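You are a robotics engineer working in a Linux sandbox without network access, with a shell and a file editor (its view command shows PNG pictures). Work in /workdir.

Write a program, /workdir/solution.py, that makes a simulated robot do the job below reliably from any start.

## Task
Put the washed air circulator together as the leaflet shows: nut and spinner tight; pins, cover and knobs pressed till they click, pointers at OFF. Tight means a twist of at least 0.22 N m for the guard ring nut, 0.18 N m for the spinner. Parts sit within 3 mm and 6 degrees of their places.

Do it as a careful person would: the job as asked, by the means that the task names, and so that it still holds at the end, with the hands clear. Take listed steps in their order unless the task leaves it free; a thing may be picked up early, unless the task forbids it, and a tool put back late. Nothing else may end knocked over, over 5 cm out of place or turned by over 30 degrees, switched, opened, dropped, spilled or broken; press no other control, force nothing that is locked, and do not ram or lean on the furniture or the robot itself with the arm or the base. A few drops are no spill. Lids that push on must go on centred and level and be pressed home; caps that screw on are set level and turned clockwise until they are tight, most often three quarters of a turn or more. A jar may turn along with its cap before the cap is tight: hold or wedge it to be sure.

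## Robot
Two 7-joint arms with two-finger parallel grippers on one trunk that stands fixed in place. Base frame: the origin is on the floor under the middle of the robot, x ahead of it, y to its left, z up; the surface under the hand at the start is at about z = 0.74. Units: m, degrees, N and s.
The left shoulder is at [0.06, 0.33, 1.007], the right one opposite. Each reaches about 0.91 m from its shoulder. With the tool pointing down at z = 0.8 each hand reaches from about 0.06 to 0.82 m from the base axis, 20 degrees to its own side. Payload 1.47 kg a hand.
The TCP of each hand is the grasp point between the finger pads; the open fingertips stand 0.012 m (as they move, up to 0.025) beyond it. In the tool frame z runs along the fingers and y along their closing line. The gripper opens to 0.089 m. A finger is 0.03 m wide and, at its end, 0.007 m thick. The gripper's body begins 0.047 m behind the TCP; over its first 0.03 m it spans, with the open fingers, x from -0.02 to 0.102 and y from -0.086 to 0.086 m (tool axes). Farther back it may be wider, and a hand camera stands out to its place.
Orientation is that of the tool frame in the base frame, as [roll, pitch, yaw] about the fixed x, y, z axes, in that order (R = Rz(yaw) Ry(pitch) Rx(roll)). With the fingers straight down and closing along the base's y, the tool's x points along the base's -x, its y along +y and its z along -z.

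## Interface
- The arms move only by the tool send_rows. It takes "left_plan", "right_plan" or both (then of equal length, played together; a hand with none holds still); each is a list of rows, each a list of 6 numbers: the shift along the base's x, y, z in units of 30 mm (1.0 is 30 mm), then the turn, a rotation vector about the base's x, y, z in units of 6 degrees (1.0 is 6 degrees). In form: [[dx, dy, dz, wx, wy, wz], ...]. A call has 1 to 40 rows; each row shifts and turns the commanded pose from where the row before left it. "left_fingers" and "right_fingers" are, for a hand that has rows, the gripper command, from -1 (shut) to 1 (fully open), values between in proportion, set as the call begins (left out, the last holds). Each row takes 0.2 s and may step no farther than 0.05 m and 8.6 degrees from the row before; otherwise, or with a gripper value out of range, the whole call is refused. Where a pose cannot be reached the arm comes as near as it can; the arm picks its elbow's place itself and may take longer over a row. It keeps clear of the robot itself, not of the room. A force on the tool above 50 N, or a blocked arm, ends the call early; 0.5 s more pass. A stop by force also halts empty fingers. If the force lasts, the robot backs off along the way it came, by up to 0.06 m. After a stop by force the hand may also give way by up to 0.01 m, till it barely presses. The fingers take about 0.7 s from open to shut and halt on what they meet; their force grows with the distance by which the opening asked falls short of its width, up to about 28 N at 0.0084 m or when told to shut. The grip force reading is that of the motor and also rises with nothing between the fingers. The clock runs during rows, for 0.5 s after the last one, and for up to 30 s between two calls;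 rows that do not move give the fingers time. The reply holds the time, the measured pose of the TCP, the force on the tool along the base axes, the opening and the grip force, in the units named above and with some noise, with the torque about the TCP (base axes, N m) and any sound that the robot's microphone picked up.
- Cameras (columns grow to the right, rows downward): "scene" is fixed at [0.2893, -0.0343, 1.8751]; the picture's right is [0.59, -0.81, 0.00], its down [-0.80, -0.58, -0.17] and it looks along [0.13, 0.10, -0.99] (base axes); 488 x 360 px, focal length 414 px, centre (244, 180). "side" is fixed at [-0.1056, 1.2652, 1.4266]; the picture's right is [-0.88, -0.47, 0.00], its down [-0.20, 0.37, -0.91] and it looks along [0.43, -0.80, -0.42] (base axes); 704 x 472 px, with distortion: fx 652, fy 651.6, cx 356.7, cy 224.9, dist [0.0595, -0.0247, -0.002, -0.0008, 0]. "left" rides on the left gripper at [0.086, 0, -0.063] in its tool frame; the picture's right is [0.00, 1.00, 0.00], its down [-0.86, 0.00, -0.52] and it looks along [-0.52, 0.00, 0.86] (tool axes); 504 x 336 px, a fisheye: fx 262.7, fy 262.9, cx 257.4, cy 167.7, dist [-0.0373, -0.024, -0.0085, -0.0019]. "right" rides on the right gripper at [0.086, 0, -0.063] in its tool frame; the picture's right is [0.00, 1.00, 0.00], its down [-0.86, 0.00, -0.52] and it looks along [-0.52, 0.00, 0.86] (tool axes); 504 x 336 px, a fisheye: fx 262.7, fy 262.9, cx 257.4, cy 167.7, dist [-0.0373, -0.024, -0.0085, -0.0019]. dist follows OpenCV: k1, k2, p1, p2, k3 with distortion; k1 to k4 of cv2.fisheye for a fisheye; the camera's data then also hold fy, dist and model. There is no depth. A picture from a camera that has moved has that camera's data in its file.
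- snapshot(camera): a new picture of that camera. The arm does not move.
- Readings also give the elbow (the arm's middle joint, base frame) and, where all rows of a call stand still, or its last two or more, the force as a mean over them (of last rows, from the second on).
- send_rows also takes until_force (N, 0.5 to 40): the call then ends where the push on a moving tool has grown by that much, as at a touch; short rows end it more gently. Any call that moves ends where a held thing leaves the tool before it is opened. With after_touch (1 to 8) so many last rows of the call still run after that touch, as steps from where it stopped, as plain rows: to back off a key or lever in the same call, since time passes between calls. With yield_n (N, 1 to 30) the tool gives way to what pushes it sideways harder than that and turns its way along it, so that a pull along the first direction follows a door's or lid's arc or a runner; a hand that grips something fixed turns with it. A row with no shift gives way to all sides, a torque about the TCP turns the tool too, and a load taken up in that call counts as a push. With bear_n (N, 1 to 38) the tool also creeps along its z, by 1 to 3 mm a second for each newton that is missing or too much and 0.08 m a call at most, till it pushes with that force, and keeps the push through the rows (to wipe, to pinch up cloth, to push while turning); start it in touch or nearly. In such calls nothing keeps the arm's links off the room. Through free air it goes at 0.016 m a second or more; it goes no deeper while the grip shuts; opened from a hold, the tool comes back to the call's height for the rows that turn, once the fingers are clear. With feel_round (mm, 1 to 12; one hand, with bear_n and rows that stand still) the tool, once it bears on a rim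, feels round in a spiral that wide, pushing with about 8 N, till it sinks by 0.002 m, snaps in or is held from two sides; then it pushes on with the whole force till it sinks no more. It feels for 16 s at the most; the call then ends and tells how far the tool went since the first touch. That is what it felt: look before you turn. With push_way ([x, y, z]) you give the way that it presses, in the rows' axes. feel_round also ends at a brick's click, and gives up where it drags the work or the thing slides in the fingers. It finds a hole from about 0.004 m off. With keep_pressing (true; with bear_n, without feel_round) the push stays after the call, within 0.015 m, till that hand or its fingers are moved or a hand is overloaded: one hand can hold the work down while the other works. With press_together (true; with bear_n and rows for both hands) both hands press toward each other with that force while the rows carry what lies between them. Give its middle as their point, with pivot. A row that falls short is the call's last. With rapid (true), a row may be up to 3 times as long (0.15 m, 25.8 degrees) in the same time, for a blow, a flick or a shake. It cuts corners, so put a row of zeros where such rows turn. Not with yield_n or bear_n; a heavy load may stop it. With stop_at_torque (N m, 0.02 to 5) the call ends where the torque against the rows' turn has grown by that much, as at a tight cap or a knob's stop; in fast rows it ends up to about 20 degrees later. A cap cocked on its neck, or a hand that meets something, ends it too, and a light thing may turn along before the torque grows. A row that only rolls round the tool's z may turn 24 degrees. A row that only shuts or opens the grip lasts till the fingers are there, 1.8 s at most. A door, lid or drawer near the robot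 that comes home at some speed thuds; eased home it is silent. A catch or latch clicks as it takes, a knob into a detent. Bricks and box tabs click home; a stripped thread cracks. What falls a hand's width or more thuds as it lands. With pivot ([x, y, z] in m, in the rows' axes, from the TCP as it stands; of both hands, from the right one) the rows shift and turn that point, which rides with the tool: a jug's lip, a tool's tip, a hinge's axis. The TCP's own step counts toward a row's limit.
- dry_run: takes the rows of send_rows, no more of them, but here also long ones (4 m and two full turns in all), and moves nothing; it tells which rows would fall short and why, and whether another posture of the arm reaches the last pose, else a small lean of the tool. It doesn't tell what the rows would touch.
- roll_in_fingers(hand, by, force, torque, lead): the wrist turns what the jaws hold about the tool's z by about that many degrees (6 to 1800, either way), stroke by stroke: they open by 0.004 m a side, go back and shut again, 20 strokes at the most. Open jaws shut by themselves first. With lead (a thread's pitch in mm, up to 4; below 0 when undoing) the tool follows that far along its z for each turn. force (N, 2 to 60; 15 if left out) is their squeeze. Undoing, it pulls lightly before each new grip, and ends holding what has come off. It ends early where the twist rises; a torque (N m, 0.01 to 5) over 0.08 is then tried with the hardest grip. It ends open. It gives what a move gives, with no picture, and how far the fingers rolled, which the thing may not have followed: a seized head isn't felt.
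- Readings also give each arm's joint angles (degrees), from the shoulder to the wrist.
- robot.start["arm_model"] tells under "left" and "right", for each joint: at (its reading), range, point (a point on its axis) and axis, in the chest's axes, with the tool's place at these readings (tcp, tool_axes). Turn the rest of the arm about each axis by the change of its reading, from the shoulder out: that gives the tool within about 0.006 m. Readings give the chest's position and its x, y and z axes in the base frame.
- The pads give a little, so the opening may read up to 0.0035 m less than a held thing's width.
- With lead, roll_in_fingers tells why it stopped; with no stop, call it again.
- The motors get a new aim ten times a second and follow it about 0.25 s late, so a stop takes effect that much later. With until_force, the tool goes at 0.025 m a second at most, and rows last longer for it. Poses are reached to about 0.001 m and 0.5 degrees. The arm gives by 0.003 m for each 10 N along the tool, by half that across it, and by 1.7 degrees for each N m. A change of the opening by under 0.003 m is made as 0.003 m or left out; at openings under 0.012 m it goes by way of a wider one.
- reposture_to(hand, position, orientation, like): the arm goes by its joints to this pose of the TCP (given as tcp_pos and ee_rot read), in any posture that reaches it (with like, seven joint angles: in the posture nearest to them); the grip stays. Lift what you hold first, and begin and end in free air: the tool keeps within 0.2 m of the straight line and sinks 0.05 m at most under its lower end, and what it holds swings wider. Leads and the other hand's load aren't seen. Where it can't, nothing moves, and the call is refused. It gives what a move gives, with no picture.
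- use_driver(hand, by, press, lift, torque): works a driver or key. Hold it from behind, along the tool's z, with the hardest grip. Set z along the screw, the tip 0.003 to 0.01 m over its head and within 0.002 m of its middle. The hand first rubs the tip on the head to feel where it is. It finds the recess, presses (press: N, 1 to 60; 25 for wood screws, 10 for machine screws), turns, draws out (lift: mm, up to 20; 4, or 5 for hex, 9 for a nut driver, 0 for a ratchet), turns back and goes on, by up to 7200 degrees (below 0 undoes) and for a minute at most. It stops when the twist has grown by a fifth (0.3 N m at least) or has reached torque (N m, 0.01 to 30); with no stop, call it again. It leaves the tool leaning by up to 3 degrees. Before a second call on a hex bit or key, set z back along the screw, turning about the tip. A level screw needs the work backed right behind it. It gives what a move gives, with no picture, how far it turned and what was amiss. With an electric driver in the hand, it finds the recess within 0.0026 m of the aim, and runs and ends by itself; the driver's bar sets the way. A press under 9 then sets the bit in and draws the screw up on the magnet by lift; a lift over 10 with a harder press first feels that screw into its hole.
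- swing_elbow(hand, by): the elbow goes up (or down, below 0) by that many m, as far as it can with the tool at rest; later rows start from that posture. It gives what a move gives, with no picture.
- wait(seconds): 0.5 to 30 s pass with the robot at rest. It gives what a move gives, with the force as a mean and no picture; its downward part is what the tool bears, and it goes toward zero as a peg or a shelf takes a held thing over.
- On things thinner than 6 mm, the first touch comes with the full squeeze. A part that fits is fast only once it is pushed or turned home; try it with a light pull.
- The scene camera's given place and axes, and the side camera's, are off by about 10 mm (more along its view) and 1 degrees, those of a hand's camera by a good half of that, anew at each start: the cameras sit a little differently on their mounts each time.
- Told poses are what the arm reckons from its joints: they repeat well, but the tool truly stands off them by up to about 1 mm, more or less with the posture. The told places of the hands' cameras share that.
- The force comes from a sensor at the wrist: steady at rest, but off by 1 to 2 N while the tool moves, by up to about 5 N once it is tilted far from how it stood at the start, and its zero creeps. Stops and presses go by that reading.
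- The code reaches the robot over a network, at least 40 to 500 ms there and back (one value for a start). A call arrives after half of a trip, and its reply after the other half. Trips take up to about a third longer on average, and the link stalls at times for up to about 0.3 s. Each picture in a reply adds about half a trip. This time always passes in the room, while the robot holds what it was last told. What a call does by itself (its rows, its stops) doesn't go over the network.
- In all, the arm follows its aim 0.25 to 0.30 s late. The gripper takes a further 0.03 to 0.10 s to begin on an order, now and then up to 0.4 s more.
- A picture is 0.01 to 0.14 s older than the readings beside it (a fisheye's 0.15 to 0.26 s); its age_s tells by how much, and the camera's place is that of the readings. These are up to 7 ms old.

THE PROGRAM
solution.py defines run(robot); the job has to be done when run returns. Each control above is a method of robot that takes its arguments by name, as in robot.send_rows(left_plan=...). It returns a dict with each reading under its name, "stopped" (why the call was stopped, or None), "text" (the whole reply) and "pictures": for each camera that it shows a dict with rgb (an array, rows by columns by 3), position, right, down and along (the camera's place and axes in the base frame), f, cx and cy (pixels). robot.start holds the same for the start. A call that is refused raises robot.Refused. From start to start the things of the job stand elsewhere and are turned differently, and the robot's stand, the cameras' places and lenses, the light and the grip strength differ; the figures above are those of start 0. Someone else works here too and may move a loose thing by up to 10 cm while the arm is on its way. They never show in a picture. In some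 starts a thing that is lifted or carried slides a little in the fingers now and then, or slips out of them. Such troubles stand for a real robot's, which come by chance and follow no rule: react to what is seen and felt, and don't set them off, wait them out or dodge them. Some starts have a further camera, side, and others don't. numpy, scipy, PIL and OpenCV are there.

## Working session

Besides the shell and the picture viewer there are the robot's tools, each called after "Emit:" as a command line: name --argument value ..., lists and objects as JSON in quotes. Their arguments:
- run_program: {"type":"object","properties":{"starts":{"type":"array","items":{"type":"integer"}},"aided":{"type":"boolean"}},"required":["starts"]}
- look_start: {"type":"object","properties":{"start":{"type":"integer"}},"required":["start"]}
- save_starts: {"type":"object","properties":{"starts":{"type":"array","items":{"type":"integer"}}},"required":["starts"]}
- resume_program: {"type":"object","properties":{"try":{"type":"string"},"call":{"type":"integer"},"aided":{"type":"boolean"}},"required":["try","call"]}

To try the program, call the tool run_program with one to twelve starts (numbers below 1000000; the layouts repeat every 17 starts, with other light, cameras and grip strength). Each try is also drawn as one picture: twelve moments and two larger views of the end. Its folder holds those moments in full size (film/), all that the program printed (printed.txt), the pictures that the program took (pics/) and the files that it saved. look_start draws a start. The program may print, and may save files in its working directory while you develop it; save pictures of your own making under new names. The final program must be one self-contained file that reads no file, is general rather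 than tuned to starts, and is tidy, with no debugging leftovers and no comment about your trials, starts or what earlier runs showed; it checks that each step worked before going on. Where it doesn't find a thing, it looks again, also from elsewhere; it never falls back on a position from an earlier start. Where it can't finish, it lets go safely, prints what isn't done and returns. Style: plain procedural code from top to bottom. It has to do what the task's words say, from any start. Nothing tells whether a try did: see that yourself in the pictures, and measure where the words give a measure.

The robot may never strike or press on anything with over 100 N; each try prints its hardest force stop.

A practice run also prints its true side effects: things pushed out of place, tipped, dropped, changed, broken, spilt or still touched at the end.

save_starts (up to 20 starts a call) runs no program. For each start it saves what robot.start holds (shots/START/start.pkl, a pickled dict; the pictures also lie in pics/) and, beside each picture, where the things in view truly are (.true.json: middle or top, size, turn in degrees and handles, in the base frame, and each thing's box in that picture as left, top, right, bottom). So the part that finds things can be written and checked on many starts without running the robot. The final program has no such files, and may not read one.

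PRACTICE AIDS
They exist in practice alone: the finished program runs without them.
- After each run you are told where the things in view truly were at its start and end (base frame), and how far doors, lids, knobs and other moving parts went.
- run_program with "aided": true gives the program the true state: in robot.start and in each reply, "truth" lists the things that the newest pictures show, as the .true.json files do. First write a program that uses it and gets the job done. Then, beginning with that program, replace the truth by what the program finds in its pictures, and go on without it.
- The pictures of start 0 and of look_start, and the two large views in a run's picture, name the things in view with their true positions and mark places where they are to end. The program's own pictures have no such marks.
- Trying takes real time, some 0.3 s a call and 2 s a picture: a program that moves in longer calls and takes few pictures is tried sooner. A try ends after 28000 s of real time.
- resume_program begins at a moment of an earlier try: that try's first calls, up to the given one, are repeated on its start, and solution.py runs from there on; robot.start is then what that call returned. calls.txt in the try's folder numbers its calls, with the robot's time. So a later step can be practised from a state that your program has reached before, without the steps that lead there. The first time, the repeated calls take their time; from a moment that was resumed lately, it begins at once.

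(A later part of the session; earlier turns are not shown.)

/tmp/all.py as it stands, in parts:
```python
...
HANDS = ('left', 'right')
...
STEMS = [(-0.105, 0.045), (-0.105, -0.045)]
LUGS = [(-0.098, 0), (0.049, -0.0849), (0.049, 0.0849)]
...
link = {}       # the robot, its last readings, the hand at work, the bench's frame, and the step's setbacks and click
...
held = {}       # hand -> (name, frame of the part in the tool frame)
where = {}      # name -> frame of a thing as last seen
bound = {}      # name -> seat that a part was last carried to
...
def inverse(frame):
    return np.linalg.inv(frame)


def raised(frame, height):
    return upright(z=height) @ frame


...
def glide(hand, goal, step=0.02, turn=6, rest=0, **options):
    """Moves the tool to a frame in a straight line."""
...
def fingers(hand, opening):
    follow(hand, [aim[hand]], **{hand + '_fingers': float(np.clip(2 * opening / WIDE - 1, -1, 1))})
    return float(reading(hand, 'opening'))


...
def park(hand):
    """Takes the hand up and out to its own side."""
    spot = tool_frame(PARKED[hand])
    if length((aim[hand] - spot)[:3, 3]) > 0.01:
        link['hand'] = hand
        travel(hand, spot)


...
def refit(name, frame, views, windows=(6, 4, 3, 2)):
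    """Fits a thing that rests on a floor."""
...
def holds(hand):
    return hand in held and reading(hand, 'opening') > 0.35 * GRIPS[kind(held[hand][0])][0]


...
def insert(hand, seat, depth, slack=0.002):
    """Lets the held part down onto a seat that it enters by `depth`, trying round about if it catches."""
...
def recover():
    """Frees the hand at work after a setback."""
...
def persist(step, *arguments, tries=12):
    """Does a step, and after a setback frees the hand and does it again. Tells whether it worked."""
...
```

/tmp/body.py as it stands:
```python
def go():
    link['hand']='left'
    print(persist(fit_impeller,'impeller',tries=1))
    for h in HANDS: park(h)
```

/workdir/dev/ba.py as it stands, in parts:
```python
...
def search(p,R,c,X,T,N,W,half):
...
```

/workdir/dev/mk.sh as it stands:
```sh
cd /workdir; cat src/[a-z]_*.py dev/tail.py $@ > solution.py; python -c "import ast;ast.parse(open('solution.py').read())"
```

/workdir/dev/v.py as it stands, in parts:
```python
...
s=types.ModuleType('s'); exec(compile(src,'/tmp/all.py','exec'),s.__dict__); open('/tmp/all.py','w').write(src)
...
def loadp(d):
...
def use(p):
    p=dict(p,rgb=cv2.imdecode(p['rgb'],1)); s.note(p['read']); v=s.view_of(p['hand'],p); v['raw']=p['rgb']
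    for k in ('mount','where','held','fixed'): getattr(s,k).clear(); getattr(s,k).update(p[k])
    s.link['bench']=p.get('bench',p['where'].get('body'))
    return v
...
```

```bash
cd /workdir; d=$(ls -d runs/*_start181 | tail -1); grep -v " \. " $d/log.txt | cut -c1-170 | head -20
```

```text
1840.6 #0  > recover
1840.6 #0   > put_back left
1857.4 #13    > let_go left
1861.4 #16  > fit_cover cover
1861.4 #16   > find cover
1861.4 #16    > survey_seat cover
1873.5 #24     fit cover moved [ 5.6 -1.3  0. ] share 0.09 err [ 73.2 187.1 180. ] true [0.602, -0.098, 0.753] yaw -4.0/-97 tilt 0/0
1873.5 #24    > survey right 0
1885.0 #32     fit tray moved [ 0.1 -1.   0. ] share 0.57 err [0.3 0.3 0. ] true [0.641, -0.193, 0.75] yaw -90.0/-90 tilt 0/0
1885.0 #32      seen cover(-45,-196)
1885.0 #32   > install cover 0.006 0.004
1885.0 #32    > bring cover 0.006 0.004
1885.0 #32     choose cover cost 0.49 left (0.6029 -0.0998 0.7783 s-45 l8) (0.6702 0.0903 0.9583 s-22 l8)
1885.0 #32     > locate left
1901.5 #40      fit front guard moved [ 0.3 -0.5  0.9] share 0.40 err [0.  1.1 0.9] true [0.661, 0.09, 0.903] yaw -90.0/-97 tilt 0/0
1901.5 #40      fit front guard moved [ 0.3 -0.5  0.9] share 0.39 err [0.  1.1 0.9] true [0.661, 0.09, 0.903] yaw -90.0/-97 tilt 0/0
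1901.5 #40      fit front guard moved [ 0.3 -0.4  0.6] share 0.46 err [-0.1 -0.   0.6] true [0.661, 0.09, 0.903] yaw -90.0/-90 tilt 0/0
1901.5 #40      fit front guard moved [ 0.5 -0.5  0.3] share 0.29 err [0.7 3.2 0.3] true [0.661, 0.09, 0.903] yaw -90.0/-111 tilt 0/0
1901.5 #40      fit front guard moved [ 0.3 -0.4  0.7] share 0.46 err [-0.1 -0.   0.7] true [0.661, 0.09, 0.903] yaw -90.0/-90 tilt 0/0
1901.5 #40      fit front guard moved [ 0.4 -0.5  0.4] share 0.28 err [0.7 3.2 0.4] true [0.661, 0.09, 0.903] yaw -90.0/-111 tilt 0/0
```

```bash
cd /workdir/dev; cat > /tmp/b.py <<'E'
def go():
    link.update(hand='left',setbacks=1,clicked=False); bound['cover']=raised(where['front guard'],0.048)
    if holds('left'):
        glide('left', raised(bound['cover'],0.016)@inverse(held['left'][1]), rest=2); fingers('left',0.06); fingers('left',0)
    recover()
    print(persist(fit_cover,'cover'))
    for h in HANDS: park(h)
E
python res.py 41:181 1213 /tmp/b.py
```

```text
(no output)
```

Emit:
resume_program --try "041_start181" --call 1217 --aided true

```text
start 181: the program ran to its end; ended at 1890 s after 36 calls; force stops 0; side effects: none; picture: runs/050_start181/film.png
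truly, at the start (base frame, m): fan body middle [0.645, 0.09, 0.82], turned -90.0 degrees; rear guard middle [0.677, 0.437, 0.764], turned -90.0 degrees; fan impeller middle [0.569, 0.291, 0.757], turned -90.0 degrees; front guard middle [0.683, -0.253, 0.771], turned -90.0 degrees; guard ring nut middle [0.745, -0.08, 0.751], turned -90.0 degrees; spinner middle [0.67, -0.08, 0.753], turned -90.0 degrees; centre cover middle [0.6, -0.102, 0.753], turned -3.0 degrees; locking pin middle [0.551, -0.195, 0.751], turned -159.0 degrees; locking pin middle [0.555, -0.29, 0.751], turned 100.0 degrees; locking pin middle [0.508, -0.326, 0.751], turned -152.0 degrees; control knob middle [0.527, -0.08, 0.752], turned -90.0 degrees; control knob middle [0.533, -0.154, 0.752], turned -36.0 degrees; guard tray middle [0.64, -0.195, 0.75], turned -90.0 degrees
truly, at the end (base frame, m): fan body middle [0.645, 0.09, 0.82], turned -90.0 degrees; rear guard middle [0.674, 0.09, 0.86], turned -90.0 degrees; fan impeller middle [0.674, 0.09, 0.877], turned -106.0 degrees; front guard middle [0.66, 0.09, 0.903], turned -90.0 degrees; spinner middle [0.67, 0.09, 0.899], turned -81.0 degrees; centre cover middle [0.669, 0.09, 0.932], turned -12.0 degrees; locking pin middle [0.719, 0.005, 0.886], turned -4.0 degrees; locking pin middle [0.572, 0.089, 0.885], turned 110.0 degrees; locking pin middle [0.719, 0.175, 0.885], turned 70.0 degrees; control knob middle [0.565, 0.135, 0.775], turned -91.0 degrees; control knob middle [0.565, 0.045, 0.775], turned -91.0 degrees; blade tray middle [0.64, 0.375, 0.746], turned -90.0 degrees
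True
```

```bash
cd /workdir; d=$(ls -d runs/*_start181 | tail -1); grep -v " \. " $d/log.txt | cut -c1-170 | head -20
```

```text
1845.0 #3  > recover
1848.0 #5  > fit_cover cover
1848.0 #5   > find cover
1848.0 #5    > survey_seat cover
1858.4 #12     fit cover moved [ 0.  -0.3  0. ] share 0.66 err [ 0.7  0.2 -1. ] true [0.669, 0.09, 0.934] yaw -12.0/-97 tilt 0/0
1858.4 #12   > press cover
1862.5 #15    fit cover moved [-0.4  0.2  0. ] share 0.74 err [ 0.3  0.4 -1. ] true [0.669, 0.09, 0.934] yaw -12.0/-97 tilt 0/0
```

```bash
cd /workdir/dev; cat > /tmp/t.py <<'E'
import sys; sys.path.insert(0,'/workdir/dev')
from v import *
import re,collections
R=collections.defaultdict(list)
order=['knob 1','knob 2','rear guard','nut','impeller','spinner','front guard','pin 1','pin 2','pin 3','cover']
def seat(n):
    w=s.where; U=s.upright
    if 'knob' in n: return w['body']@U(*s.STEMS[int(n[-1])-1],0.028)
    if 'pin' in n: return w['front guard']@U(*s.LUGS[int(n[-1])-1],0.006)
    if n=='cover': return s.raised(w['front guard'],0.048)
    if n=='front guard': return s.raised(w['rear guard'],0.036)
    return w['body']@U(z={'rear guard':.1,'nut':.11,'impeller':.124,'spinner':.157}[n])
for d in sorted(glob.glob('/workdir/runs/04[01]_start*'))[::2]:
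    L=open(d+'/log.txt').read().split('\n'); P=loadp(d); K=sorted(P)
    for l in L:
        if '> locate' not in l: continue
        c=int(re.search(r'#(\d+)',l).group(1)); ks=[k for k in K if k>c][:2]
        if len(ks)<2: continue
        vs=[use(P[k]) for k in ks]
        nxt=next((n for n in order if n not in s.fixed),None)
        if nxt: R[nxt,'empty'].append(s.refit(nxt,seat(nxt),vs,(10,6,4,3,2))[1])
        prev=[n for n in order if n in s.fixed]
        if prev and not (prev[-1] in('nut','spinner') and P[ks[0]]['turns'].get(prev[-1])): R[prev[-1],'there'].append(s.refit(prev[-1],seat(prev[-1]),vs,(10,6,4,3,2))[1])
for n in order:
    for k in('empty','there'):
        x=np.array(R[n,k] or [np.nan]); print(n,k,len(x),x.min().round(2),np.median(x).round(2),x.max().round(2))
E
python /tmp/t.py
```

```text
Traceback (most recent call last):
  File "/tmp/t.py", line 21, in <module>
    if nxt: R[nxt,'empty'].append(s.refit(nxt,seat(nxt),vs,(10,6,4,3,2))[1])
                                              ~~~~^^^^^
  File "/tmp/t.py", line 9, in seat
    if 'pin' in n: return w['front guard']@U(*s.LUGS[int(n[-1])-1],0.006)
                                                     ~~~^^^^^^^
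ValueError: invalid literal for int() with base 10: 'r'
```

```bash
cd /workdir/dev; sed -i "s/if 'pin' in n:/if n.startswith('pin'):/" /tmp/t.py; python /tmp/t.py
```

```text
knob 1 empty 13 0.0 0.06 0.11
knob 1 there 15 0.59 0.84 0.99
knob 2 empty 15 0.0 0.04 0.15
knob 2 there 12 0.6 0.72 0.99
rear guard empty 12 0.05 0.08 0.12
rear guard there 12 0.73 0.8 0.84
nut empty 12 0.1 0.18 0.28
nut there 12 0.48 0.55 0.62
impeller empty 24 0.12 0.16 0.29
impeller there 13 0.64 0.71 0.79
spinner empty 13 0.03 0.14 0.24
spinner there 12 0.67 0.75 0.85
front guard empty 25 0.21 0.27 0.35
front guard there 12 0.74 0.86 0.92
pin 1 empty 12 0.06 0.22 0.3
pin 1 there 12 0.45 0.53 0.6
pin 2 empty 12 0.08 0.15 0.36
pin 2 there 12 0.29 0.4 0.62
pin 3 empty 12 0.08 0.13 0.33
pin 3 there 12 0.28 0.41 0.62
cover empty 12 0.04 0.16 0.32
cover there 1 nan nan nan
```

```bash
cd /workdir; sh dev/mk.sh; cd dev; python mock.py 4 2>&1 | tail -5
```

```text
   lay pin 1 right 0.014 (0.503 -0.191 0.771 s-34 l-0) -> (0.658 -0.118 0.771 s-71 l-0) cost 3.5 off 90
   lay pin 2 right 0.014 (0.512 -0.260 0.771 s-47 l0) -> (0.665 -0.139 0.771 s-71 l0) cost 3.5 off 90
   lay pin 3 right 0.014 (0.522 -0.384 0.768 s77 l-1) -> (0.548 -0.130 0.772 s22 l-1) cost 0.0 off 0
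The air circulator is put together.
4 {'rows': 700, 'repo': 169} wall gap -0.0107 room (np.float64(0.0086), 'rear guard', 'left') 66s
```

Emit:
run_program --starts '[182,190,192,193,194,195,196,197,198,199,200,201]' --aided true

```text
start 182: the program ran to its end; ended at 1651 s after 1119 calls; force stops 0; side effects: none; picture: runs/051_start182/film.png
truly, at the start (base frame, m): fan body middle [0.645, 0.09, 0.82], turned -90.0 degrees; rear guard middle [0.677, 0.437, 0.764], turned -90.0 degrees; fan impeller middle [0.569, 0.291, 0.757], turned -90.0 degrees; front guard middle [0.683, -0.253, 0.771], turned -90.0 degrees; guard ring nut middle [0.745, -0.08, 0.751], turned -90.0 degrees; spinner middle [0.67, -0.08, 0.753], turned -90.0 degrees; centre cover middle [0.598, -0.08, 0.753], turned -90.0 degrees; locking pin middle [0.52, -0.215, 0.76], turned -90.0 degrees; locking pin middle [0.5, -0.255, 0.751], turned 77.0 degrees; locking pin middle [0.516, -0.374, 0.747], turned 165.0 degrees; control knob middle [0.527, -0.08, 0.752], turned -90.0 degrees; control knob middle [0.527, -0.145, 0.752], turned -90.0 degrees; guard tray middle [0.64, -0.195, 0.75], turned -90.0 degrees
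truly, at the end (base frame, m): fan body middle [0.645, 0.089, 0.82], turned -91.0 degrees; rear guard middle [0.674, 0.088, 0.86], turned -90.0 degrees; fan impeller middle [0.673, 0.088, 0.877], turned -106.0 degrees; front guard middle [0.661, 0.089, 0.903], turned -91.0 degrees; guard ring nut middle [0.67, 0.089, 0.85], turned -94.0 degrees; spinner middle [0.67, 0.089, 0.899], turned -81.0 degrees; centre cover middle [0.67, 0.089, 0.932], turned -77.0 degrees; locking pin middle [0.572, 0.089, 0.886], turned -45.0 degrees; locking pin middle [0.72, 0.173, 0.885], turned 122.0 degrees; locking pin middle [0.719, 0.003, 0.886], turned 20.0 degrees; control knob middle [0.566, 0.135, 0.775], turned -91.0 degrees; control knob middle [0.565, 0.045, 0.775], turned -91.0 degrees; blade tray middle [0.64, 0.375, 0.746], turned -90.0 degrees
truly, parts that move: socket bar switch turns from -6 (shut) to 6 (open) degrees: -6 at the start, -6 to -6 on the way, -6 at the end
Setback: the knob is not where it was
The air circulator is put together.

start 190: the program ran to its end; ended at 1994 s after 1136 calls; force stops 0; side effects: none; picture: runs/051_start190/film.png
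truly, at the start (base frame, m): fan body middle [0.692, 0.145, 0.82], turned -90.0 degrees; rear guard middle [0.727, 0.487, 0.764], turned -90.0 degrees; fan impeller middle [0.619, 0.341, 0.757], turned -90.0 degrees; front guard middle [0.729, -0.198, 0.771], turned -90.0 degrees; guard ring nut middle [0.792, -0.025, 0.751], turned -90.0 degrees; spinner middle [0.707, -0.054, 0.753], turned 100.0 degrees; centre cover middle [0.652, -0.066, 0.753], turned 173.0 degrees; locking pin middle [0.544, -0.159, 0.751], turned 75.0 degrees; locking pin middle [0.566, -0.205, 0.76], turned -90.0 degrees; locking pin middle [0.546, -0.285, 0.751], turned 92.0 degrees; control knob middle [0.611, 0.002, 0.752], turned -59.0 degrees; control knob middle [0.549, -0.106, 0.752], turned -122.0 degrees; guard tray middle [0.686, -0.14, 0.75], turned -90.0 degrees
truly, at the end (base frame, m): fan body middle [0.692, 0.145, 0.82], turned -90.0 degrees; rear guard middle [0.721, 0.145, 0.86], turned -90.0 degrees; fan impeller middle [0.72, 0.144, 0.877], turned -105.0 degrees; front guard middle [0.707, 0.146, 0.903], turned -90.0 degrees; guard ring nut middle [0.717, 0.145, 0.85], turned -92.0 degrees; spinner middle [0.717, 0.145, 0.899], turned 111.0 degrees; centre cover middle [0.716, 0.145, 0.932], turned -173.0 degrees; locking pin middle [0.766, 0.23, 0.886], turned 68.0 degrees; locking pin middle [0.619, 0.146, 0.886], turned -60.0 degrees; locking pin middle [0.765, 0.06, 0.886], turned -3.0 degrees; control knob middle [0.612, 0.19, 0.775], turned -90.0 degrees; control knob middle [0.612, 0.1, 0.775], turned -90.0 degrees; blade tray middle [0.69, 0.425, 0.746], turned -90.0 degrees
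truly, parts that move: socket bar switch turns from -6 (shut) to 6 (open) degrees: -6 at the start, -6 to -6 on the way, -6 at the end
The air circulator is put together.

start 192: the program ran to its end; ended at 1868 s after 1208 calls; force stops 0; side effects: none; picture: runs/051_start192/film.png
truly, at the start (base frame, m): fan body middle [0.645, 0.14, 0.82], turned -90.0 degrees; rear guard middle [0.677, 0.487, 0.764], turned -90.0 degrees; fan impeller middle [0.569, 0.341, 0.757], turned -90.0 degrees; front guard middle [0.683, -0.203, 0.771], turned -90.0 degrees; guard ring nut middle [0.745, -0.03, 0.751], turned -90.0 degrees; spinner middle [0.67, -0.03, 0.753], turned -90.0 degrees; centre cover middle [0.586, -0.007, 0.753], turned -89.0 degrees; locking pin middle [0.558, -0.159, 0.751], turned 116.0 degrees; locking pin middle [0.523, -0.238, 0.751], turned 130.0 degrees; locking pin middle [0.554, -0.293, 0.751], turned 15.0 degrees; control knob middle [0.527, -0.03, 0.752], turned -90.0 degrees; control knob middle [0.548, -0.115, 0.752], turned 25.0 degrees
truly, at the end (base frame, m): fan body middle [0.645, 0.14, 0.82], turned -90.0 degrees; rear guard middle [0.674, 0.139, 0.86], turned -91.0 degrees; fan impeller middle [0.673, 0.14, 0.877], turned -91.0 degrees; front guard middle [0.661, 0.14, 0.903], turned -91.0 degrees; guard ring nut middle [0.67, 0.14, 0.85], turned -80.0 degrees; spinner middle [0.67, 0.14, 0.899], turned -36.0 degrees; centre cover middle [0.67, 0.14, 0.932], turned -13.0 degrees; locking pin middle [0.572, 0.141, 0.887], turned 66.0 degrees; locking pin middle [0.721, 0.223, 0.886], turned -145.0 degrees; locking pin middle [0.718, 0.054, 0.885], turned -58.0 degrees; control knob middle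 [0.565, 0.185, 0.775], turned -91.0 degrees; control knob middle [0.565, 0.095, 0.775], turned -91.0 degrees; blade tray middle [0.64, 0.425, 0.746], turned -90.0 degrees
truly, parts that move: socket bar switch turns from -6 (shut) to 6 (open) degrees: -6 at the start, -6 to -6 on the way, -6 at the end
The air circulator is put together.

start 193: the program ran to its end; ended at 2392 s after 1297 calls; force stops 0; side effects: none; picture: runs/051_start193/film.png
truly, at the start (base frame, m): fan body middle [0.635, 0.153, 0.82], turned -91.0 degrees; rear guard middle [0.677, 0.487, 0.764], turned -90.0 degrees; fan impeller middle [0.569, 0.341, 0.757], turned -90.0 degrees; front guard middle [0.669, -0.19, 0.771], turned -91.0 degrees; guard ring nut middle [0.733, -0.018, 0.751], turned -91.0 degrees; spinner middle [0.674, -0.005, 0.753], turned -18.0 degrees; centre cover middle [0.59, -0.039, 0.753], turned 37.0 degrees; locking pin middle [0.539, -0.133, 0.751], turned 144.0 degrees; locking pin middle [0.547, -0.202, 0.751], turned 105.0 degrees; locking pin middle [0.531, -0.331, 0.747], turned -6.0 degrees; control knob middle [0.514, 0.0, 0.752], turned -108.0 degrees; control knob middle [0.514, -0.081, 0.752], turned -91.0 degrees; guard tray middle [0.627, -0.132, 0.75], turned -91.0 degrees
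truly, at the end (base frame, m): fan body middle [0.635, 0.156, 0.82], turned -96.0 degrees; rear guard middle [0.665, 0.153, 0.86], turned -97.0 degrees; fan impeller middle [0.663, 0.153, 0.877], turned -96.0 degrees; front guard middle [0.652, 0.154, 0.903], turned -97.0 degrees; guard ring nut middle [0.66, 0.153, 0.85], turned -81.0 degrees; spinner middle [0.66, 0.153, 0.899], turned 15.0 degrees; centre cover middle [0.661, 0.153, 0.932], turned 53.0 degrees; locking pin middle [0.719, 0.232, 0.885], turned 117.0 degrees; locking pin middle [0.699, 0.063, 0.885], turned 28.0 degrees; locking pin middle [0.563, 0.164, 0.885], turned 43.0 degrees; control knob middle [0.561, 0.21, 0.775], turned -97.0 degrees; control knob middle [0.551, 0.12, 0.775], turned -96.0 degrees; blade tray middle [0.64, 0.425, 0.746], turned -90.0 degrees
truly, parts that move: socket bar switch turns from -6 (shut) to 6 (open) degrees: -6 at the start, -6 to -6 on the way, -6 at the end
The air circulator is put together.

start 194: the program ran to its end; ended at 3150 s after 1766 calls; force stops 0; side effects: none; picture: runs/051_start194/film.png
truly, at the start (base frame, m): fan body middle [0.588, 0.091, 0.82], turned -90.0 degrees; rear guard middle [0.627, 0.437, 0.764], turned -90.0 degrees; fan impeller middle [0.519, 0.291, 0.757], turned -90.0 degrees; front guard middle [0.624, -0.252, 0.771], turned -90.0 degrees; guard ring nut middle [0.687, -0.079, 0.751], turned -90.0 degrees; spinner middle [0.612, -0.079, 0.753], turned -90.0 degrees; centre cover middle [0.523, -0.098, 0.753], turned -103.0 degrees; locking pin middle [0.442, -0.223, 0.751], turned 81.0 degrees; locking pin middle [0.444, -0.268, 0.751], turned 106.0 degrees; locking pin middle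 [0.49, -0.294, 0.751], turned 9.0 degrees; control knob middle [0.459, -0.061, 0.752], turned -163.0 degrees; control knob middle [0.469, -0.143, 0.752], turned -90.0 degrees; guard tray middle [0.581, -0.193, 0.75], turned -90.0 degrees
truly, at the end (base frame, m): fan body middle [0.588, 0.091, 0.82], turned -91.0 degrees; rear guard middle [0.616, 0.09, 0.86], turned -91.0 degrees; fan impeller middle [0.611, 0.089, 0.877], turned 114.0 degrees; front guard middle [0.604, 0.091, 0.903], turned -91.0 degrees; guard ring nut middle [0.613, 0.091, 0.85], turned -94.0 degrees; spinner middle [0.613, 0.091, 0.899], turned -65.0 degrees; centre cover middle [0.617, 0.091, 0.938], turned -139.0 degrees; locking pin middle [0.662, 0.175, 0.886], turned 128.0 degrees; locking pin middle [0.66, 0.005, 0.886], turned 5.0 degrees; locking pin middle [0.514, 0.092, 0.886], turned 56.0 degrees; control knob middle [0.509, 0.137, 0.775], turned -91.0 degrees; control knob middle [0.507, 0.047, 0.775], turned -91.0 degrees; blade tray middle [0.59, 0.375, 0.746], turned -90.0 degrees
truly, parts that move: socket bar switch turns from -6 (shut) to 6 (open) degrees: -6 at the start, -6 to -6 on the way, -6 at the end
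Setback: the impeller is not where it was
Setback: the left arm was stopped on its way: stopped (left hand): the held thing left the tool; the commanded pose is now the measured one
Setback: the cover is not to be seen
Setback: the cover is not to be seen
Setback: the cover is not to be seen
Setback: the cover is not to be seen
Setback: the cover is not to be seen
Setback: the cover is not to be seen
Setback: the cover is not to be seen
Setback: the cover is not to be seen
Setback: the cover is not to be seen
Setback: the cover is not to be seen
Setback: the cover is not to be seen
Not done: cover

start 195: the program ran to its end; ended at 1881 s after 1215 calls; force stops 0; side effects: none; picture: runs/051_start195/film.png
truly, at the start (base frame, m): fan body middle [0.445, 0.14, 0.82], turned -90.0 degrees; rear guard middle [0.477, 0.487, 0.764], turned -90.0 degrees; fan impeller middle [0.369, 0.341, 0.757], turned -90.0 degrees; front guard middle [0.483, -0.203, 0.771], turned -90.0 degrees; guard ring nut middle [0.545, -0.03, 0.751], turned -90.0 degrees; spinner middle [0.431, -0.058, 0.753], turned 79.0 degrees; centre cover middle [0.378, -0.01, 0.753], turned -91.0 degrees; locking pin middle [0.291, -0.131, 0.754], turned -2.0 degrees; locking pin middle [0.346, -0.206, 0.751], turned -115.0 degrees; locking pin middle [0.326, -0.286, 0.751], turned 6.0 degrees; control knob middle [0.297, 0.056, 0.748], turned 74.0 degrees; control knob middle [0.327, -0.095, 0.752], turned -90.0 degrees; guard tray middle [0.44, -0.145, 0.75], turned -90.0 degrees; fan leaflet middle [0.705, -0.01, 0.873], turned -90.0 degrees; blade tray middle [0.44, 0.425, 0.746], turned -90.0 degrees
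truly, at the end (base frame, m): fan body middle [0.444, 0.14, 0.82], turned -90.0 degrees; rear guard middle [0.473, 0.139, 0.86], turned -90.0 degrees; fan impeller middle [0.472, 0.139, 0.877], turned -90.0 degrees; front guard middle [0.459, 0.14, 0.903], turned -90.0 degrees; guard ring nut middle [0.469, 0.14, 0.85], turned -125.0 degrees; spinner middle [0.469, 0.14, 0.899], turned 39.0 degrees; centre cover middle [0.468, 0.14, 0.932], turned 26.0 degrees; locking pin middle [0.517, 0.054, 0.886], turned -158.0 degrees; locking pin middle [0.518, 0.224, 0.886], turned -146.0 degrees; locking pin middle [0.371, 0.14, 0.885], turned 114.0 degrees; control knob middle [0.364, 0.095, 0.775], turned -91.0 degrees; control knob middle [0.364, 0.185, 0.775], turned -90.0 degrees; blade tray middle [0.44, 0.425, 0.746], turned -90.0 degrees; guard tray middle [0.441, -0.144, 0.75], turned -90.0 degrees
truly, parts that move: socket bar switch turns from -6 (shut) to 6 (open) degrees: -6 at the start, -6 to -6 on the way, -6 at the end
The air circulator is put together.

start 196: the program ran to its end; ended at 1849 s after 1186 calls; force stops 0; side effects: none; picture: runs/051_start196/film.png
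truly, at the start (base frame, m): fan body middle [0.695, 0.09, 0.82], turned -90.0 degrees; rear guard middle [0.727, 0.437, 0.764], turned -90.0 degrees; fan impeller middle [0.619, 0.291, 0.757], turned -90.0 degrees; front guard middle [0.733, -0.253, 0.771], turned -90.0 degrees; guard ring nut middle [0.795, -0.08, 0.751], turned -90.0 degrees; spinner middle [0.72, -0.08, 0.753], turned -90.0 degrees; centre cover middle [0.652, -0.116, 0.753], turned -135.0 degrees; locking pin middle [0.57, -0.215, 0.76], turned -90.0 degrees; locking pin middle [0.552, -0.247, 0.751], turned 42.0 degrees; locking pin middle [0.528, -0.361, 0.747], turned -139.0 degrees; control knob middle [0.577, -0.08, 0.752], turned -90.0 degrees; control knob middle [0.577, -0.145, 0.752], turned -90.0 degrees; guard tray middle [0.69, -0.195, 0.75], turned -90.0 degrees
truly, at the end (base frame, m): fan body middle [0.695, 0.09, 0.82], turned -90.0 degrees; rear guard middle [0.724, 0.09, 0.86], turned -91.0 degrees; fan impeller middle [0.723, 0.089, 0.877], turned -105.0 degrees; front guard middle [0.711, 0.091, 0.903], turned -91.0 degrees; guard ring nut middle [0.72, 0.09, 0.85], turned -95.0 degrees; spinner middle [0.72, 0.09, 0.899], turned -81.0 degrees; centre cover middle [0.72, 0.09, 0.932], turned -121.0 degrees; locking pin middle [0.622, 0.091, 0.885], turned -90.0 degrees; locking pin middle [0.77, 0.174, 0.886], turned 91.0 degrees; locking pin middle [0.768, 0.005, 0.885], turned -94.0 degrees; control knob middle [0.615, 0.045, 0.775], turned -91.0 degrees; control knob middle [0.615, 0.135, 0.775], turned -87.0 degrees; blade tray middle [0.69, 0.375, 0.746], turned -90.0 degrees
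truly, parts that move: socket bar switch turns from -6 (shut) to 6 (open) degrees: -6 at the start, -6 to -6 on the way, -6 at the end
The air circulator is put together.

start 197: the program ran to its end; ended at 2056 s after 1192 calls; force stops 0; side effects: none; picture: runs/051_start197/film.png
truly, at the start (base frame, m): fan body middle [0.545, 0.14, 0.82], turned -90.0 degrees; rear guard middle [0.577, 0.487, 0.764], turned -90.0 degrees; fan impeller middle [0.469, 0.341, 0.757], turned -90.0 degrees; front guard middle [0.583, -0.203, 0.771], turned -90.0 degrees; guard ring nut middle [0.645, -0.03, 0.751], turned -90.0 degrees; spinner middle [0.586, -0.073, 0.753], turned -111.0 degrees; centre cover middle [0.518, -0.054, 0.753], turned 60.0 degrees; locking pin middle [0.437, -0.173, 0.751], turned -125.0 degrees; locking pin middle [0.451, -0.206, 0.751], turned -22.0 degrees; locking pin middle [0.387, -0.328, 0.747], turned -3.0 degrees; control knob middle [0.427, -0.03, 0.752], turned -90.0 degrees; control knob middle [0.439, -0.116, 0.752], turned -148.0 degrees; guard tray middle [0.54, -0.145, 0.75], turned -90.0 degrees; fan leaflet middle [0.805, -0.01, 0.873], turned -90.0 degrees
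truly, at the end (base frame, m): fan body middle [0.544, 0.141, 0.82], turned -91.0 degrees; rear guard middle [0.573, 0.14, 0.86], turned -91.0 degrees; fan impeller middle [0.571, 0.139, 0.877], turned -152.0 degrees; front guard middle [0.56, 0.141, 0.903], turned -91.0 degrees; spinner middle [0.569, 0.141, 0.899], turned -120.0 degrees; centre cover middle [0.569, 0.14, 0.932], turned 57.0 degrees; locking pin middle [0.62, 0.224, 0.885], turned 53.0 degrees; locking pin middle [0.471, 0.142, 0.886], turned 41.0 degrees; locking pin middle [0.616, 0.054, 0.886], turned -19.0 degrees; control knob middle [0.463, 0.098, 0.775], turned -91.0 degrees; control knob middle [0.465, 0.188, 0.775], turned -92.0 degrees; blade tray middle [0.54, 0.425, 0.746], turned -90.0 degrees; guard tray middle [0.541, -0.144, 0.75], turned -90.0 degrees
truly, parts that move: socket bar switch turns from -6 (shut) to 6 (open) degrees: -6 at the start, -6 to -6 on the way, -6 at the end
The air circulator is put together.

start 198: the program ran to its end; ended at 2042 s after 1192 calls; force stops 0; side effects: none; picture: runs/051_start198/film.png
truly, at the start (base frame, m): fan body middle [0.645, 0.09, 0.82], turned -90.0 degrees; rear guard middle [0.677, 0.437, 0.764], turned -90.0 degrees; fan impeller middle [0.569, 0.291, 0.757], turned -90.0 degrees; front guard middle [0.683, -0.253, 0.771], turned -90.0 degrees; guard ring nut middle [0.745, -0.08, 0.751], turned -90.0 degrees; spinner middle [0.67, -0.08, 0.753], turned -90.0 degrees; centre cover middle [0.6, -0.102, 0.753], turned -3.0 degrees; locking pin middle [0.551, -0.195, 0.751], turned -159.0 degrees; locking pin middle [0.555, -0.29, 0.751], turned 100.0 degrees; locking pin middle [0.508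, -0.326, 0.751], turned -152.0 degrees; control knob middle [0.527, -0.08, 0.752], turned -90.0 degrees; control knob middle [0.533, -0.154, 0.752], turned -36.0 degrees; guard tray middle [0.64, -0.195, 0.75], turned -90.0 degrees; blade tray middle [0.64, 0.375, 0.746], turned -90.0 degrees
truly, at the end (base frame, m): fan body middle [0.644, 0.091, 0.82], turned -91.0 degrees; rear guard middle [0.673, 0.09, 0.86], turned -91.0 degrees; fan impeller middle [0.672, 0.09, 0.877], turned -106.0 degrees; front guard middle [0.66, 0.09, 0.903], turned -91.0 degrees; guard ring nut middle [0.669, 0.09, 0.85], turned -95.0 degrees; spinner middle [0.669, 0.09, 0.899], turned -81.0 degrees; centre cover middle [0.669, 0.09, 0.932], turned 23.0 degrees; locking pin middle [0.716, 0.005, 0.886], turned 9.0 degrees; locking pin middle [0.571, 0.092, 0.886], turned 82.0 degrees; locking pin middle [0.719, 0.174, 0.885], turned 80.0 degrees; control knob middle [0.565, 0.137, 0.775], turned -91.0 degrees; control knob middle [0.563, 0.047, 0.775], turned -91.0 degrees; blade tray middle [0.64, 0.375, 0.746], turned -90.0 degrees
truly, parts that move: socket bar switch turns from -6 (shut) to 6 (open) degrees: -6 at the start, -6 to -6 on the way, -6 at the end
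The air circulator is put together.

start 199: the program ran to its end; ended at 1937 s after 1203 calls; force stops 0; side effects: none; picture: runs/051_start199/film.png
truly, at the start (base frame, m): fan body middle [0.645, 0.09, 0.82], turned -90.0 degrees; rear guard middle [0.677, 0.437, 0.764], turned -90.0 degrees; fan impeller middle [0.569, 0.291, 0.757], turned -90.0 degrees; front guard middle [0.683, -0.253, 0.771], turned -90.0 degrees; guard ring nut middle [0.745, -0.08, 0.751], turned -90.0 degrees; spinner middle [0.67, -0.08, 0.753], turned -90.0 degrees; centre cover middle [0.598, -0.08, 0.753], turned -90.0 degrees; locking pin middle [0.52, -0.215, 0.76], turned -90.0 degrees; locking pin middle [0.5, -0.255, 0.751], turned 77.0 degrees; locking pin middle [0.516, -0.374, 0.747], turned 165.0 degrees; control knob middle [0.527, -0.08, 0.752], turned -90.0 degrees; control knob middle [0.527, -0.145, 0.752], turned -90.0 degrees; guard tray middle [0.64, -0.195, 0.75], turned -90.0 degrees
truly, at the end (base frame, m): fan body middle [0.645, 0.089, 0.82], turned -90.0 degrees; rear guard middle [0.674, 0.089, 0.86], turned -90.0 degrees; fan impeller middle [0.672, 0.089, 0.877], turned -107.0 degrees; front guard middle [0.661, 0.089, 0.903], turned -90.0 degrees; guard ring nut middle [0.67, 0.089, 0.85], turned -93.0 degrees; spinner middle [0.67, 0.089, 0.899], turned -93.0 degrees; centre cover middle [0.67, 0.089, 0.932], turned -77.0 degrees; locking pin middle [0.572, 0.089, 0.885], turned -45.0 degrees; locking pin middle [0.719, 0.173, 0.885], turned 131.0 degrees; locking pin middle [0.719, 0.004, 0.885], turned 24.0 degrees; control knob middle [0.565, 0.134, 0.775], turned -90.0 degrees; control knob middle [0.564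, 0.044, 0.775], turned -91.0 degrees; blade tray middle [0.64, 0.375, 0.746], turned -90.0 degrees
truly, parts that move: socket bar switch turns from -6 (shut) to 6 (open) degrees: -6 at the start, -6 to -6 on the way, -6 at the end
The air circulator is put together.

start 200: the program ran to its end; ended at 1876 s after 1266 calls; force stops 0; side effects: none; picture: runs/051_start200/film.png
truly, at the start (base frame, m): fan body middle [0.645, 0.14, 0.82], turned -90.0 degrees; rear guard middle [0.677, 0.487, 0.764], turned -90.0 degrees; fan impeller middle [0.569, 0.341, 0.757], turned -90.0 degrees; front guard middle [0.683, -0.203, 0.771], turned -90.0 degrees; guard ring nut middle [0.745, -0.03, 0.751], turned -90.0 degrees; spinner middle [0.491, 0.101, 0.749], turned 114.0 degrees; centre cover middle [0.598, -0.03, 0.753], turned -90.0 degrees; locking pin middle [0.52, -0.165, 0.76], turned -90.0 degrees; locking pin middle [0.545, -0.205, 0.751], turned -174.0 degrees; locking pin middle [0.548, -0.269, 0.751], turned 165.0 degrees; control knob middle [0.546, -0.055, 0.752], turned -4.0 degrees; control knob middle [0.527, -0.095, 0.752], turned -90.0 degrees; guard tray middle [0.64, -0.145, 0.75], turned -90.0 degrees
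truly, at the end (base frame, m): fan body middle [0.646, 0.139, 0.82], turned -93.0 degrees; rear guard middle [0.674, 0.137, 0.86], turned -93.0 degrees; fan impeller middle [0.674, 0.138, 0.877], turned -93.0 degrees; front guard middle [0.661, 0.138, 0.903], turned -93.0 degrees; guard ring nut middle [0.671, 0.138, 0.85], turned -81.0 degrees; spinner middle [0.671, 0.138, 0.899], turned 122.0 degrees; centre cover middle [0.67, 0.137, 0.932], turned -71.0 degrees; locking pin middle [0.572, 0.143, 0.886], turned -63.0 degrees; locking pin middle [0.714, 0.05, 0.885], turned 68.0 degrees; locking pin middle [0.724, 0.219, 0.886], turned 34.0 degrees; control knob middle [0.568, 0.188, 0.775], turned -93.0 degrees; control knob middle [0.564, 0.098, 0.775], turned -92.0 degrees; blade tray middle [0.64, 0.425, 0.746], turned -90.0 degrees
truly, parts that move: socket bar switch turns from -6 (shut) to 6 (open) degrees: -6 at the start, -6 to -6 on the way, -6 at the end
Setback: the pin is not where it was
The air circulator is put together.

start 201: the program ran to its end; ended at 1839 s after 1235 calls; force stops 0; side effects: none; picture: runs/051_start201/film.png
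truly, at the start (base frame, m): fan body middle [0.695, 0.09, 0.82], turned -90.0 degrees; rear guard middle [0.727, 0.437, 0.764], turned -90.0 degrees; fan impeller middle [0.619, 0.291, 0.757], turned -90.0 degrees; front guard middle [0.733, -0.253, 0.771], turned -90.0 degrees; guard ring nut middle [0.795, -0.08, 0.751], turned -90.0 degrees; spinner middle [0.736, -0.092, 0.753], turned -4.0 degrees; centre cover middle [0.645, -0.057, 0.753], turned 52.0 degrees; locking pin middle [0.608, -0.222, 0.751], turned -41.0 degrees; locking pin middle [0.604, -0.259, 0.751], turned -62.0 degrees; locking pin middle [0.585, -0.293, 0.751], turned 112.0 degrees; control knob middle [0.549, -0.008, 0.748], turned -15.0 degrees; control knob middle [0.601, -0.163, 0.752], turned 35.0 degrees
truly, at the end (base frame, m): fan body middle [0.694, 0.09, 0.82], turned -90.0 degrees; rear guard middle [0.724, 0.091, 0.86], turned -91.0 degrees; fan impeller middle [0.722, 0.09, 0.877], turned -105.0 degrees; front guard middle [0.71, 0.092, 0.903], turned -91.0 degrees; guard ring nut middle [0.719, 0.09, 0.85], turned -92.0 degrees; spinner middle [0.719, 0.09, 0.899], turned 8.0 degrees; centre cover middle [0.719, 0.092, 0.932], turned 123.0 degrees; locking pin middle [0.621, 0.092, 0.886], turned -5.0 degrees; locking pin middle [0.768, 0.006, 0.885], turned -84.0 degrees; locking pin middle [0.769, 0.175, 0.886], turned 35.0 degrees; control knob middle [0.614, 0.136, 0.775], turned -90.0 degrees; control knob middle [0.614, 0.046, 0.775], turned -91.0 degrees; blade tray middle [0.69, 0.375, 0.746], turned -90.0 degrees
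truly, parts that move: socket bar switch turns from -6 (shut) to 6 (open) degrees: -6 at the start, -6 to -6 on the way, -6 at the end
The air circulator is put together.
```

```bash
cd /workdir; grep -n "fit_cover" runs/051_start194/log.txt | head -3; awk '/> fit_cover/{c++} c>=1' runs/051_start194/log.txt | cut -c1-200 | awk '/> insert/{f=1} f' | head -40; grep -A1 "survey_seat cover" runs/051_start194/log.txt | head -0; grep "fit cover moved" runs/051_start194/log.txt | cut -c1-150 | tail -14
```

```text
1435:2016.6 #1134  > fit_cover cover
1504:2081.1 #1169   ! fit_cover Setback('the left arm was stopped on its way: stopped (left hand): the held thing left the tool; the commanded pose is now the measured one')
1506:2081.1 #1169  > fit_cover cover
2076.1 #1167     > insert left 0.006 0.004
2079.2 #1168      . send l 9  (0.5218 -0.0984 0.9967 s-76 l-0) F [0.0, -0.2, -0.4] Tz -0.01 o 0.0411 q3 1 q7 -32 q5 -1 q6 81 ey 0.192  
2081.1 #1169      . repo l 0  (0.6124 0.0908 0.9966 s-74 l0) F [0.1, -0.1, 0.2] Tz -0.01 o 0.0 q3 1 q7 -50 q5 -0 q6 77 ey 0.262 stopped (left hand): the held thing left the tool; the commanded pose is
2081.1 #1169      ! insert Setback('the left arm was stopped on its way: stopped (left hand): the held thing left the tool; the commanded pose is now the measured one')
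2081.1 #1169     ! bring Setback('the left arm was stopped on its way: stopped (left hand): the held thing left the tool; the commanded pose is now the measured one')
2081.1 #1169    ! install Setback('the left arm was stopped on its way: stopped (left hand): the held thing left the tool; the commanded pose is now the measured one')
2081.1 #1169   ! fit_cover Setback('the left arm was stopped on its way: stopped (left hand): the held thing left the tool; the commanded pose is now the measured one')
2081.1 #1169  > recover
2081.1 #1169  > fit_cover cover
2081.1 #1169   > find cover
2081.1 #1169    > survey_seat cover
2085.0 #1170     . repo l 0  (0.5726 0.0665 1.0109 s32 l36) F [0.2, -0.7, 1.0] Tz 0.06 o 0.0 q3 -2 q7 89 q5 -40 q6 58 ey 0.266  
2086.2 #1171     . send l 2  (0.5725 0.0652 1.0110 s32 l36) F [0.3, -0.8, 1.1] Tz 0.07 o 0.0 q3 -2 q7 90 q5 -41 q6 58 ey 0.266  
2088.2 #1172     . send l 1 {'left_fingers': 1.0} (0.5725 0.0653 1.0109 s32 l36) F [0.39, -0.8, 1.11] Tz 0.07 o 0.0888 q3 -2 q7 90 q5 -41 q6 58 ey 0.266  
2092.4 #1174     . repo l 0  (0.5759 0.1204 1.0112 s-38 l36) F [-0.1, -0.9, 1.2] Tz 0.04 o 0.0888 q3 -4 q7 -38 q5 26 q6 23 ey 0.321  
2093.7 #1175     . send l 2  (0.5757 0.1200 1.0103 s-38 l36) F [-0.3, -0.9, 0.9] Tz 0.06 o 0.0888 q3 -4 q7 -38 q5 26 q6 23 ey 0.320  
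2093.7 #1176     fit cover moved [3.5 0.3 0. ] share 0.33 err [-0.7 -0.  -5. ] true [0.617, 0.091, 0.938] yaw -139.0/-89 tilt 17/0
2093.7 #1176    > survey right 0
2096.6 #1177     . repo l 0  (0.3797 0.5004 0.9998 s25 l5) F [0.4, -0.1, -0.2] Tz -0.01 o 0.0888 q3 -0 q7 -3 q5 0 q6 63 ey 0.292  
2097.9 #1178     . send l 2  (0.3802 0.5002 0.9996 s25 l5) F [-0.1, -0.2, 0.2] Tz -0.01 o 0.0888 q3 -0 q7 -3 q5 0 q6 63 ey 0.292  
2100.7 #1179     . repo r 0  (0.5284 -0.0927 0.9547 s47 l25) F [0.5, -1.2, 0.4] Tz 0.1 o 0.0888 q3 1 q7 -37 q5 19 q6 30 ey -0.312  
2101.9 #1180     . send r 2  (0.5277 -0.0944 0.9545 s47 l25) F [0.6, -1.1, 0.2] Tz 0.1 o 0.0888 q3 1 q7 -37 q5 19 q6 30 ey -0.313  
2104.9 #1182     . repo r 0  (0.5218 -0.2771 0.9544 s27 l25) F [0.5, -1.0, 0.2] Tz 0.09 o 0.0888 q3 -1 q7 -38 q5 19 q6 30 ey -0.332  
2107.0 #1183     . send r 2  (0.5212 -0.2790 0.9546 s27 l25) F [0.7, -1.1, 0.2] Tz 0.09 o 0.0888 q3 -1 q7 -38 q5 19 q6 30 ey -0.332  
2107.0 #1184     fit tray moved [0.  0.1 0. ] share 0.80 err [-1.7 -0.1  0. ] true [0.58, -0.194, 0.75] yaw -90.0/-91 tilt 0/0
2107.0 #1184      seen
2107.0 #1184    > survey left 0
2111.0 #1185     . repo r 0  (0.2292 -0.3303 1.0004 s-0 l5) F [0.6, -1.2, 0.5] Tz 0.03 o 0.0888 q3 0 q7 0 q5 -0 q6 88 ey -0.330  
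2112.2 #1186     . send r 2  (0.2309 -0.3296 0.9993 s-0 l5) F [0.6, -1.1, 0.2] Tz 0.02 o 0.0888 q3 0 q7 0 q5 0 q6 88 ey -0.331  
2114.4 #1187     . repo l 0  (0.5259 0.2572 0.9543 s12 l25) F [-0.1, -0.2, 0.5] Tz 0.0 o 0.0888 q3 1 q7 38 q5 -19 q6 30 ey 0.330  
2115.7 #1188     . send l 2  (0.5259 0.2567 0.9557 s12 l25) F [-0.1, -0.8, 0.6] Tz 0.03 o 0.0888 q3 1 q7 38 q5 -19 q6 30 ey 0.331  
2118.6 #1190     . repo l 0  (0.5314 0.4392 0.9543 s34 l25) F [0.1, -0.5, 0.6] Tz 0.02 o 0.0888 q3 -0 q7 38 q5 -20 q6 30 ey 0.331  
2120.7 #1191     . send l 2  (0.5301 0.4408 0.9554 s34 l25) F [-0.1, -0.7, 0.3] Tz 0.02 o 0.0888 q3 -0 q7 38 q5 -20 q6 30 ey 0.330  
2120.7 #1192     fit tray moved [-0.2  0.1  0. ] share 0.93 err [ 0.4 -0.1  4. ] true [0.59, 0.375, 0.746] yaw -90.0/-90 tilt 0/0
2120.7 #1192      seen
2120.7 #1192    > survey right 1
2124.7 #1193     . repo l 0  (0.3797 0.4994 1.0000 s25 l5) F [-0.5, -0.2, -0.6] Tz -0.01 o 0.0888 q3 -1 q7 -3 q5 0 q6 63 ey 0.292  
2126.0 #1194     . send l 2  (0.3803 0.5010 1.0003 s25 l5) F [0.2, -0.6, -0.3] Tz 0.0 o 0.0888 q3 -1 q7 -3 q5 -0 q6 64 ey 0.294  
2128.8 #1195     . repo r 0  (0.5388 -0.0983 0.9539 s82 l25) F [1.0, -1.2, -0.3] Tz 0.09 o 0.0888 q3 2 q7 -82 q5 30 q6 50 ey -0.305  
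2130.2 #1196     . send r 2  (0.5385 -0.0978 0.9556 s83 l25) F [0.7, -1.2, 0.1] Tz 0.07 o 0.0888 q3 2 q7 -82 q5 29 q6 50 ey -0.306  
2060.9 #1157      fit cover moved [1.7 0.7 0. ] share 0.95 err [ 0.3 -0.2  0. ] true [0.522, -0.098, 0.753] yaw -103.0/-91 tilt 0/0
2073.4 #1166       fit cover moved [-0.3 -0.4  0. ] share 0.62 err [ 0.  -0.6  0. ] true [0.522, -0.098, 0.753] yaw -103.0/-91 tilt 0/0
2093.7 #1176     fit cover moved [3.5 0.3 0. ] share 0.33 err [-0.7 -0.  -5. ] true [0.617, 0.091, 0.938] yaw -139.0/-89 tilt 17/0
2190.0 #1230     fit cover moved [3.3 0.9 0. ] share 0.40 err [-0.8  0.6 -5. ] true [0.617, 0.091, 0.938] yaw -139.0/-89 tilt 17/0
2284.2 #1284     fit cover moved [ 3.6 -0.2  0. ] share 0.36 err [-0.6 -0.5 -5. ] true [0.617, 0.091, 0.938] yaw -139.0/-89 tilt 17/0
2380.3 #1338     fit cover moved [ 3.8 -0.1  0. ] share 0.38 err [-0.4 -0.5 -5. ] true [0.617, 0.091, 0.938] yaw -139.0/-89 tilt 17/0
2472.5 #1392     fit cover moved [3.3 0.9 0. ] share 0.45 err [-0.9  0.6 -5. ] true [0.617, 0.091, 0.938] yaw -139.0/-89 tilt 17/0
2568.2 #1446     fit cover moved [3.5 0.6 0. ] share 0.39 err [-0.7  0.3 -5. ] true [0.617, 0.091, 0.938] yaw -139.0/-89 tilt 17/0
2665.7 #1500     fit cover moved [ 3.7 -0.   0. ] share 0.38 err [-0.5 -0.3 -5. ] true [0.617, 0.091, 0.938] yaw -139.0/-89 tilt 17/0
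2763.7 #1554     fit cover moved [3.  0.6 0. ] share 0.39 err [-1.2  0.3 -5. ] true [0.617, 0.091, 0.938] yaw -139.0/-89 tilt 17/0
2861.8 #1608     fit cover moved [3.2 0.8 0. ] share 0.40 err [-1.   0.5 -5. ] true [0.617, 0.091, 0.938] yaw -139.0/-89 tilt 17/0
2962.2 #1662     fit cover moved [3.7 1.  0. ] share 0.39 err [-0.5  0.7 -5. ] true [0.617, 0.091, 0.938] yaw -139.0/-89 tilt 17/0
3059.6 #1716     fit cover moved [3.6 0.8 0. ] share 0.41 err [-0.6  0.5 -5. ] true [0.617, 0.091, 0.938] yaw -139.0/-89 tilt 17/0
```

```bash
cd /workdir; cat > /tmp/t.py <<'E'
import glob,re
n=0
for d in sorted(glob.glob('/workdir/runs/0*_start*')):
    try: L=open(d+'/log.txt').read().split('\n')
    except: continue
    if not any('> fit_knob' in l for l in L): continue
    n+=1
    for i,l in enumerate(L):
        if ' . ' in l and 'left the tool' in l or ('! regard' in l and 'left the fingers' in l):
            j=max(k for k in range(i) if '> grasp' in L[k]); 
            g=next(k for k in range(j,i) if "_fingers': -1.0" in L[k])
            p=lambda l: re.search(r'\(([-\d. ]+) s',l).group(1) if re.search(r'\(([-\d. ]+) s',l) else ''
            step=[re.search(r'> (\w+)',L[k]).group(1) for k in range(g,i) if '> ' in L[k]]
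            print(d[14:],L[j].split('grasp')[1][:20],'t+%.1f'%(float(l.split()[0])-float(L[g].split()[0])),p(L[g]),'->',p(l),l.split('. ')[1][:9] if ' . ' in l else '',step[-1:])
print(n)
E
python /tmp/t.py
```

```text
023_start7  right pin 2 0.014 t+117.8 0.4459 -0.2121 0.7874 -> 0.6667 0.0020 0.9560 send l 6  ['recover']
023_start9  right pin 3 0.02667 t+4.2 0.5591 -0.2520 0.7795 -> 0.5644 -0.2512 0.8558 repo r 0  []
025_start12  right front guard 0 t+1.9 0.6936 -0.2529 0.8159 -> 0.6934 -0.2529 0.8458 send r 6  ['regard']
025_start12  right front guard 0 t+3.6 0.6925 -0.2538 0.8163 -> 0.6917 -0.2538 0.9437 send r 7  ['insert']Traceback (most recent call last):
  File "/tmp/t.py", line 11, in <module>
    g=next(k for k in range(j,i) if "_fingers': -1.0" in L[k])
StopIteration
```

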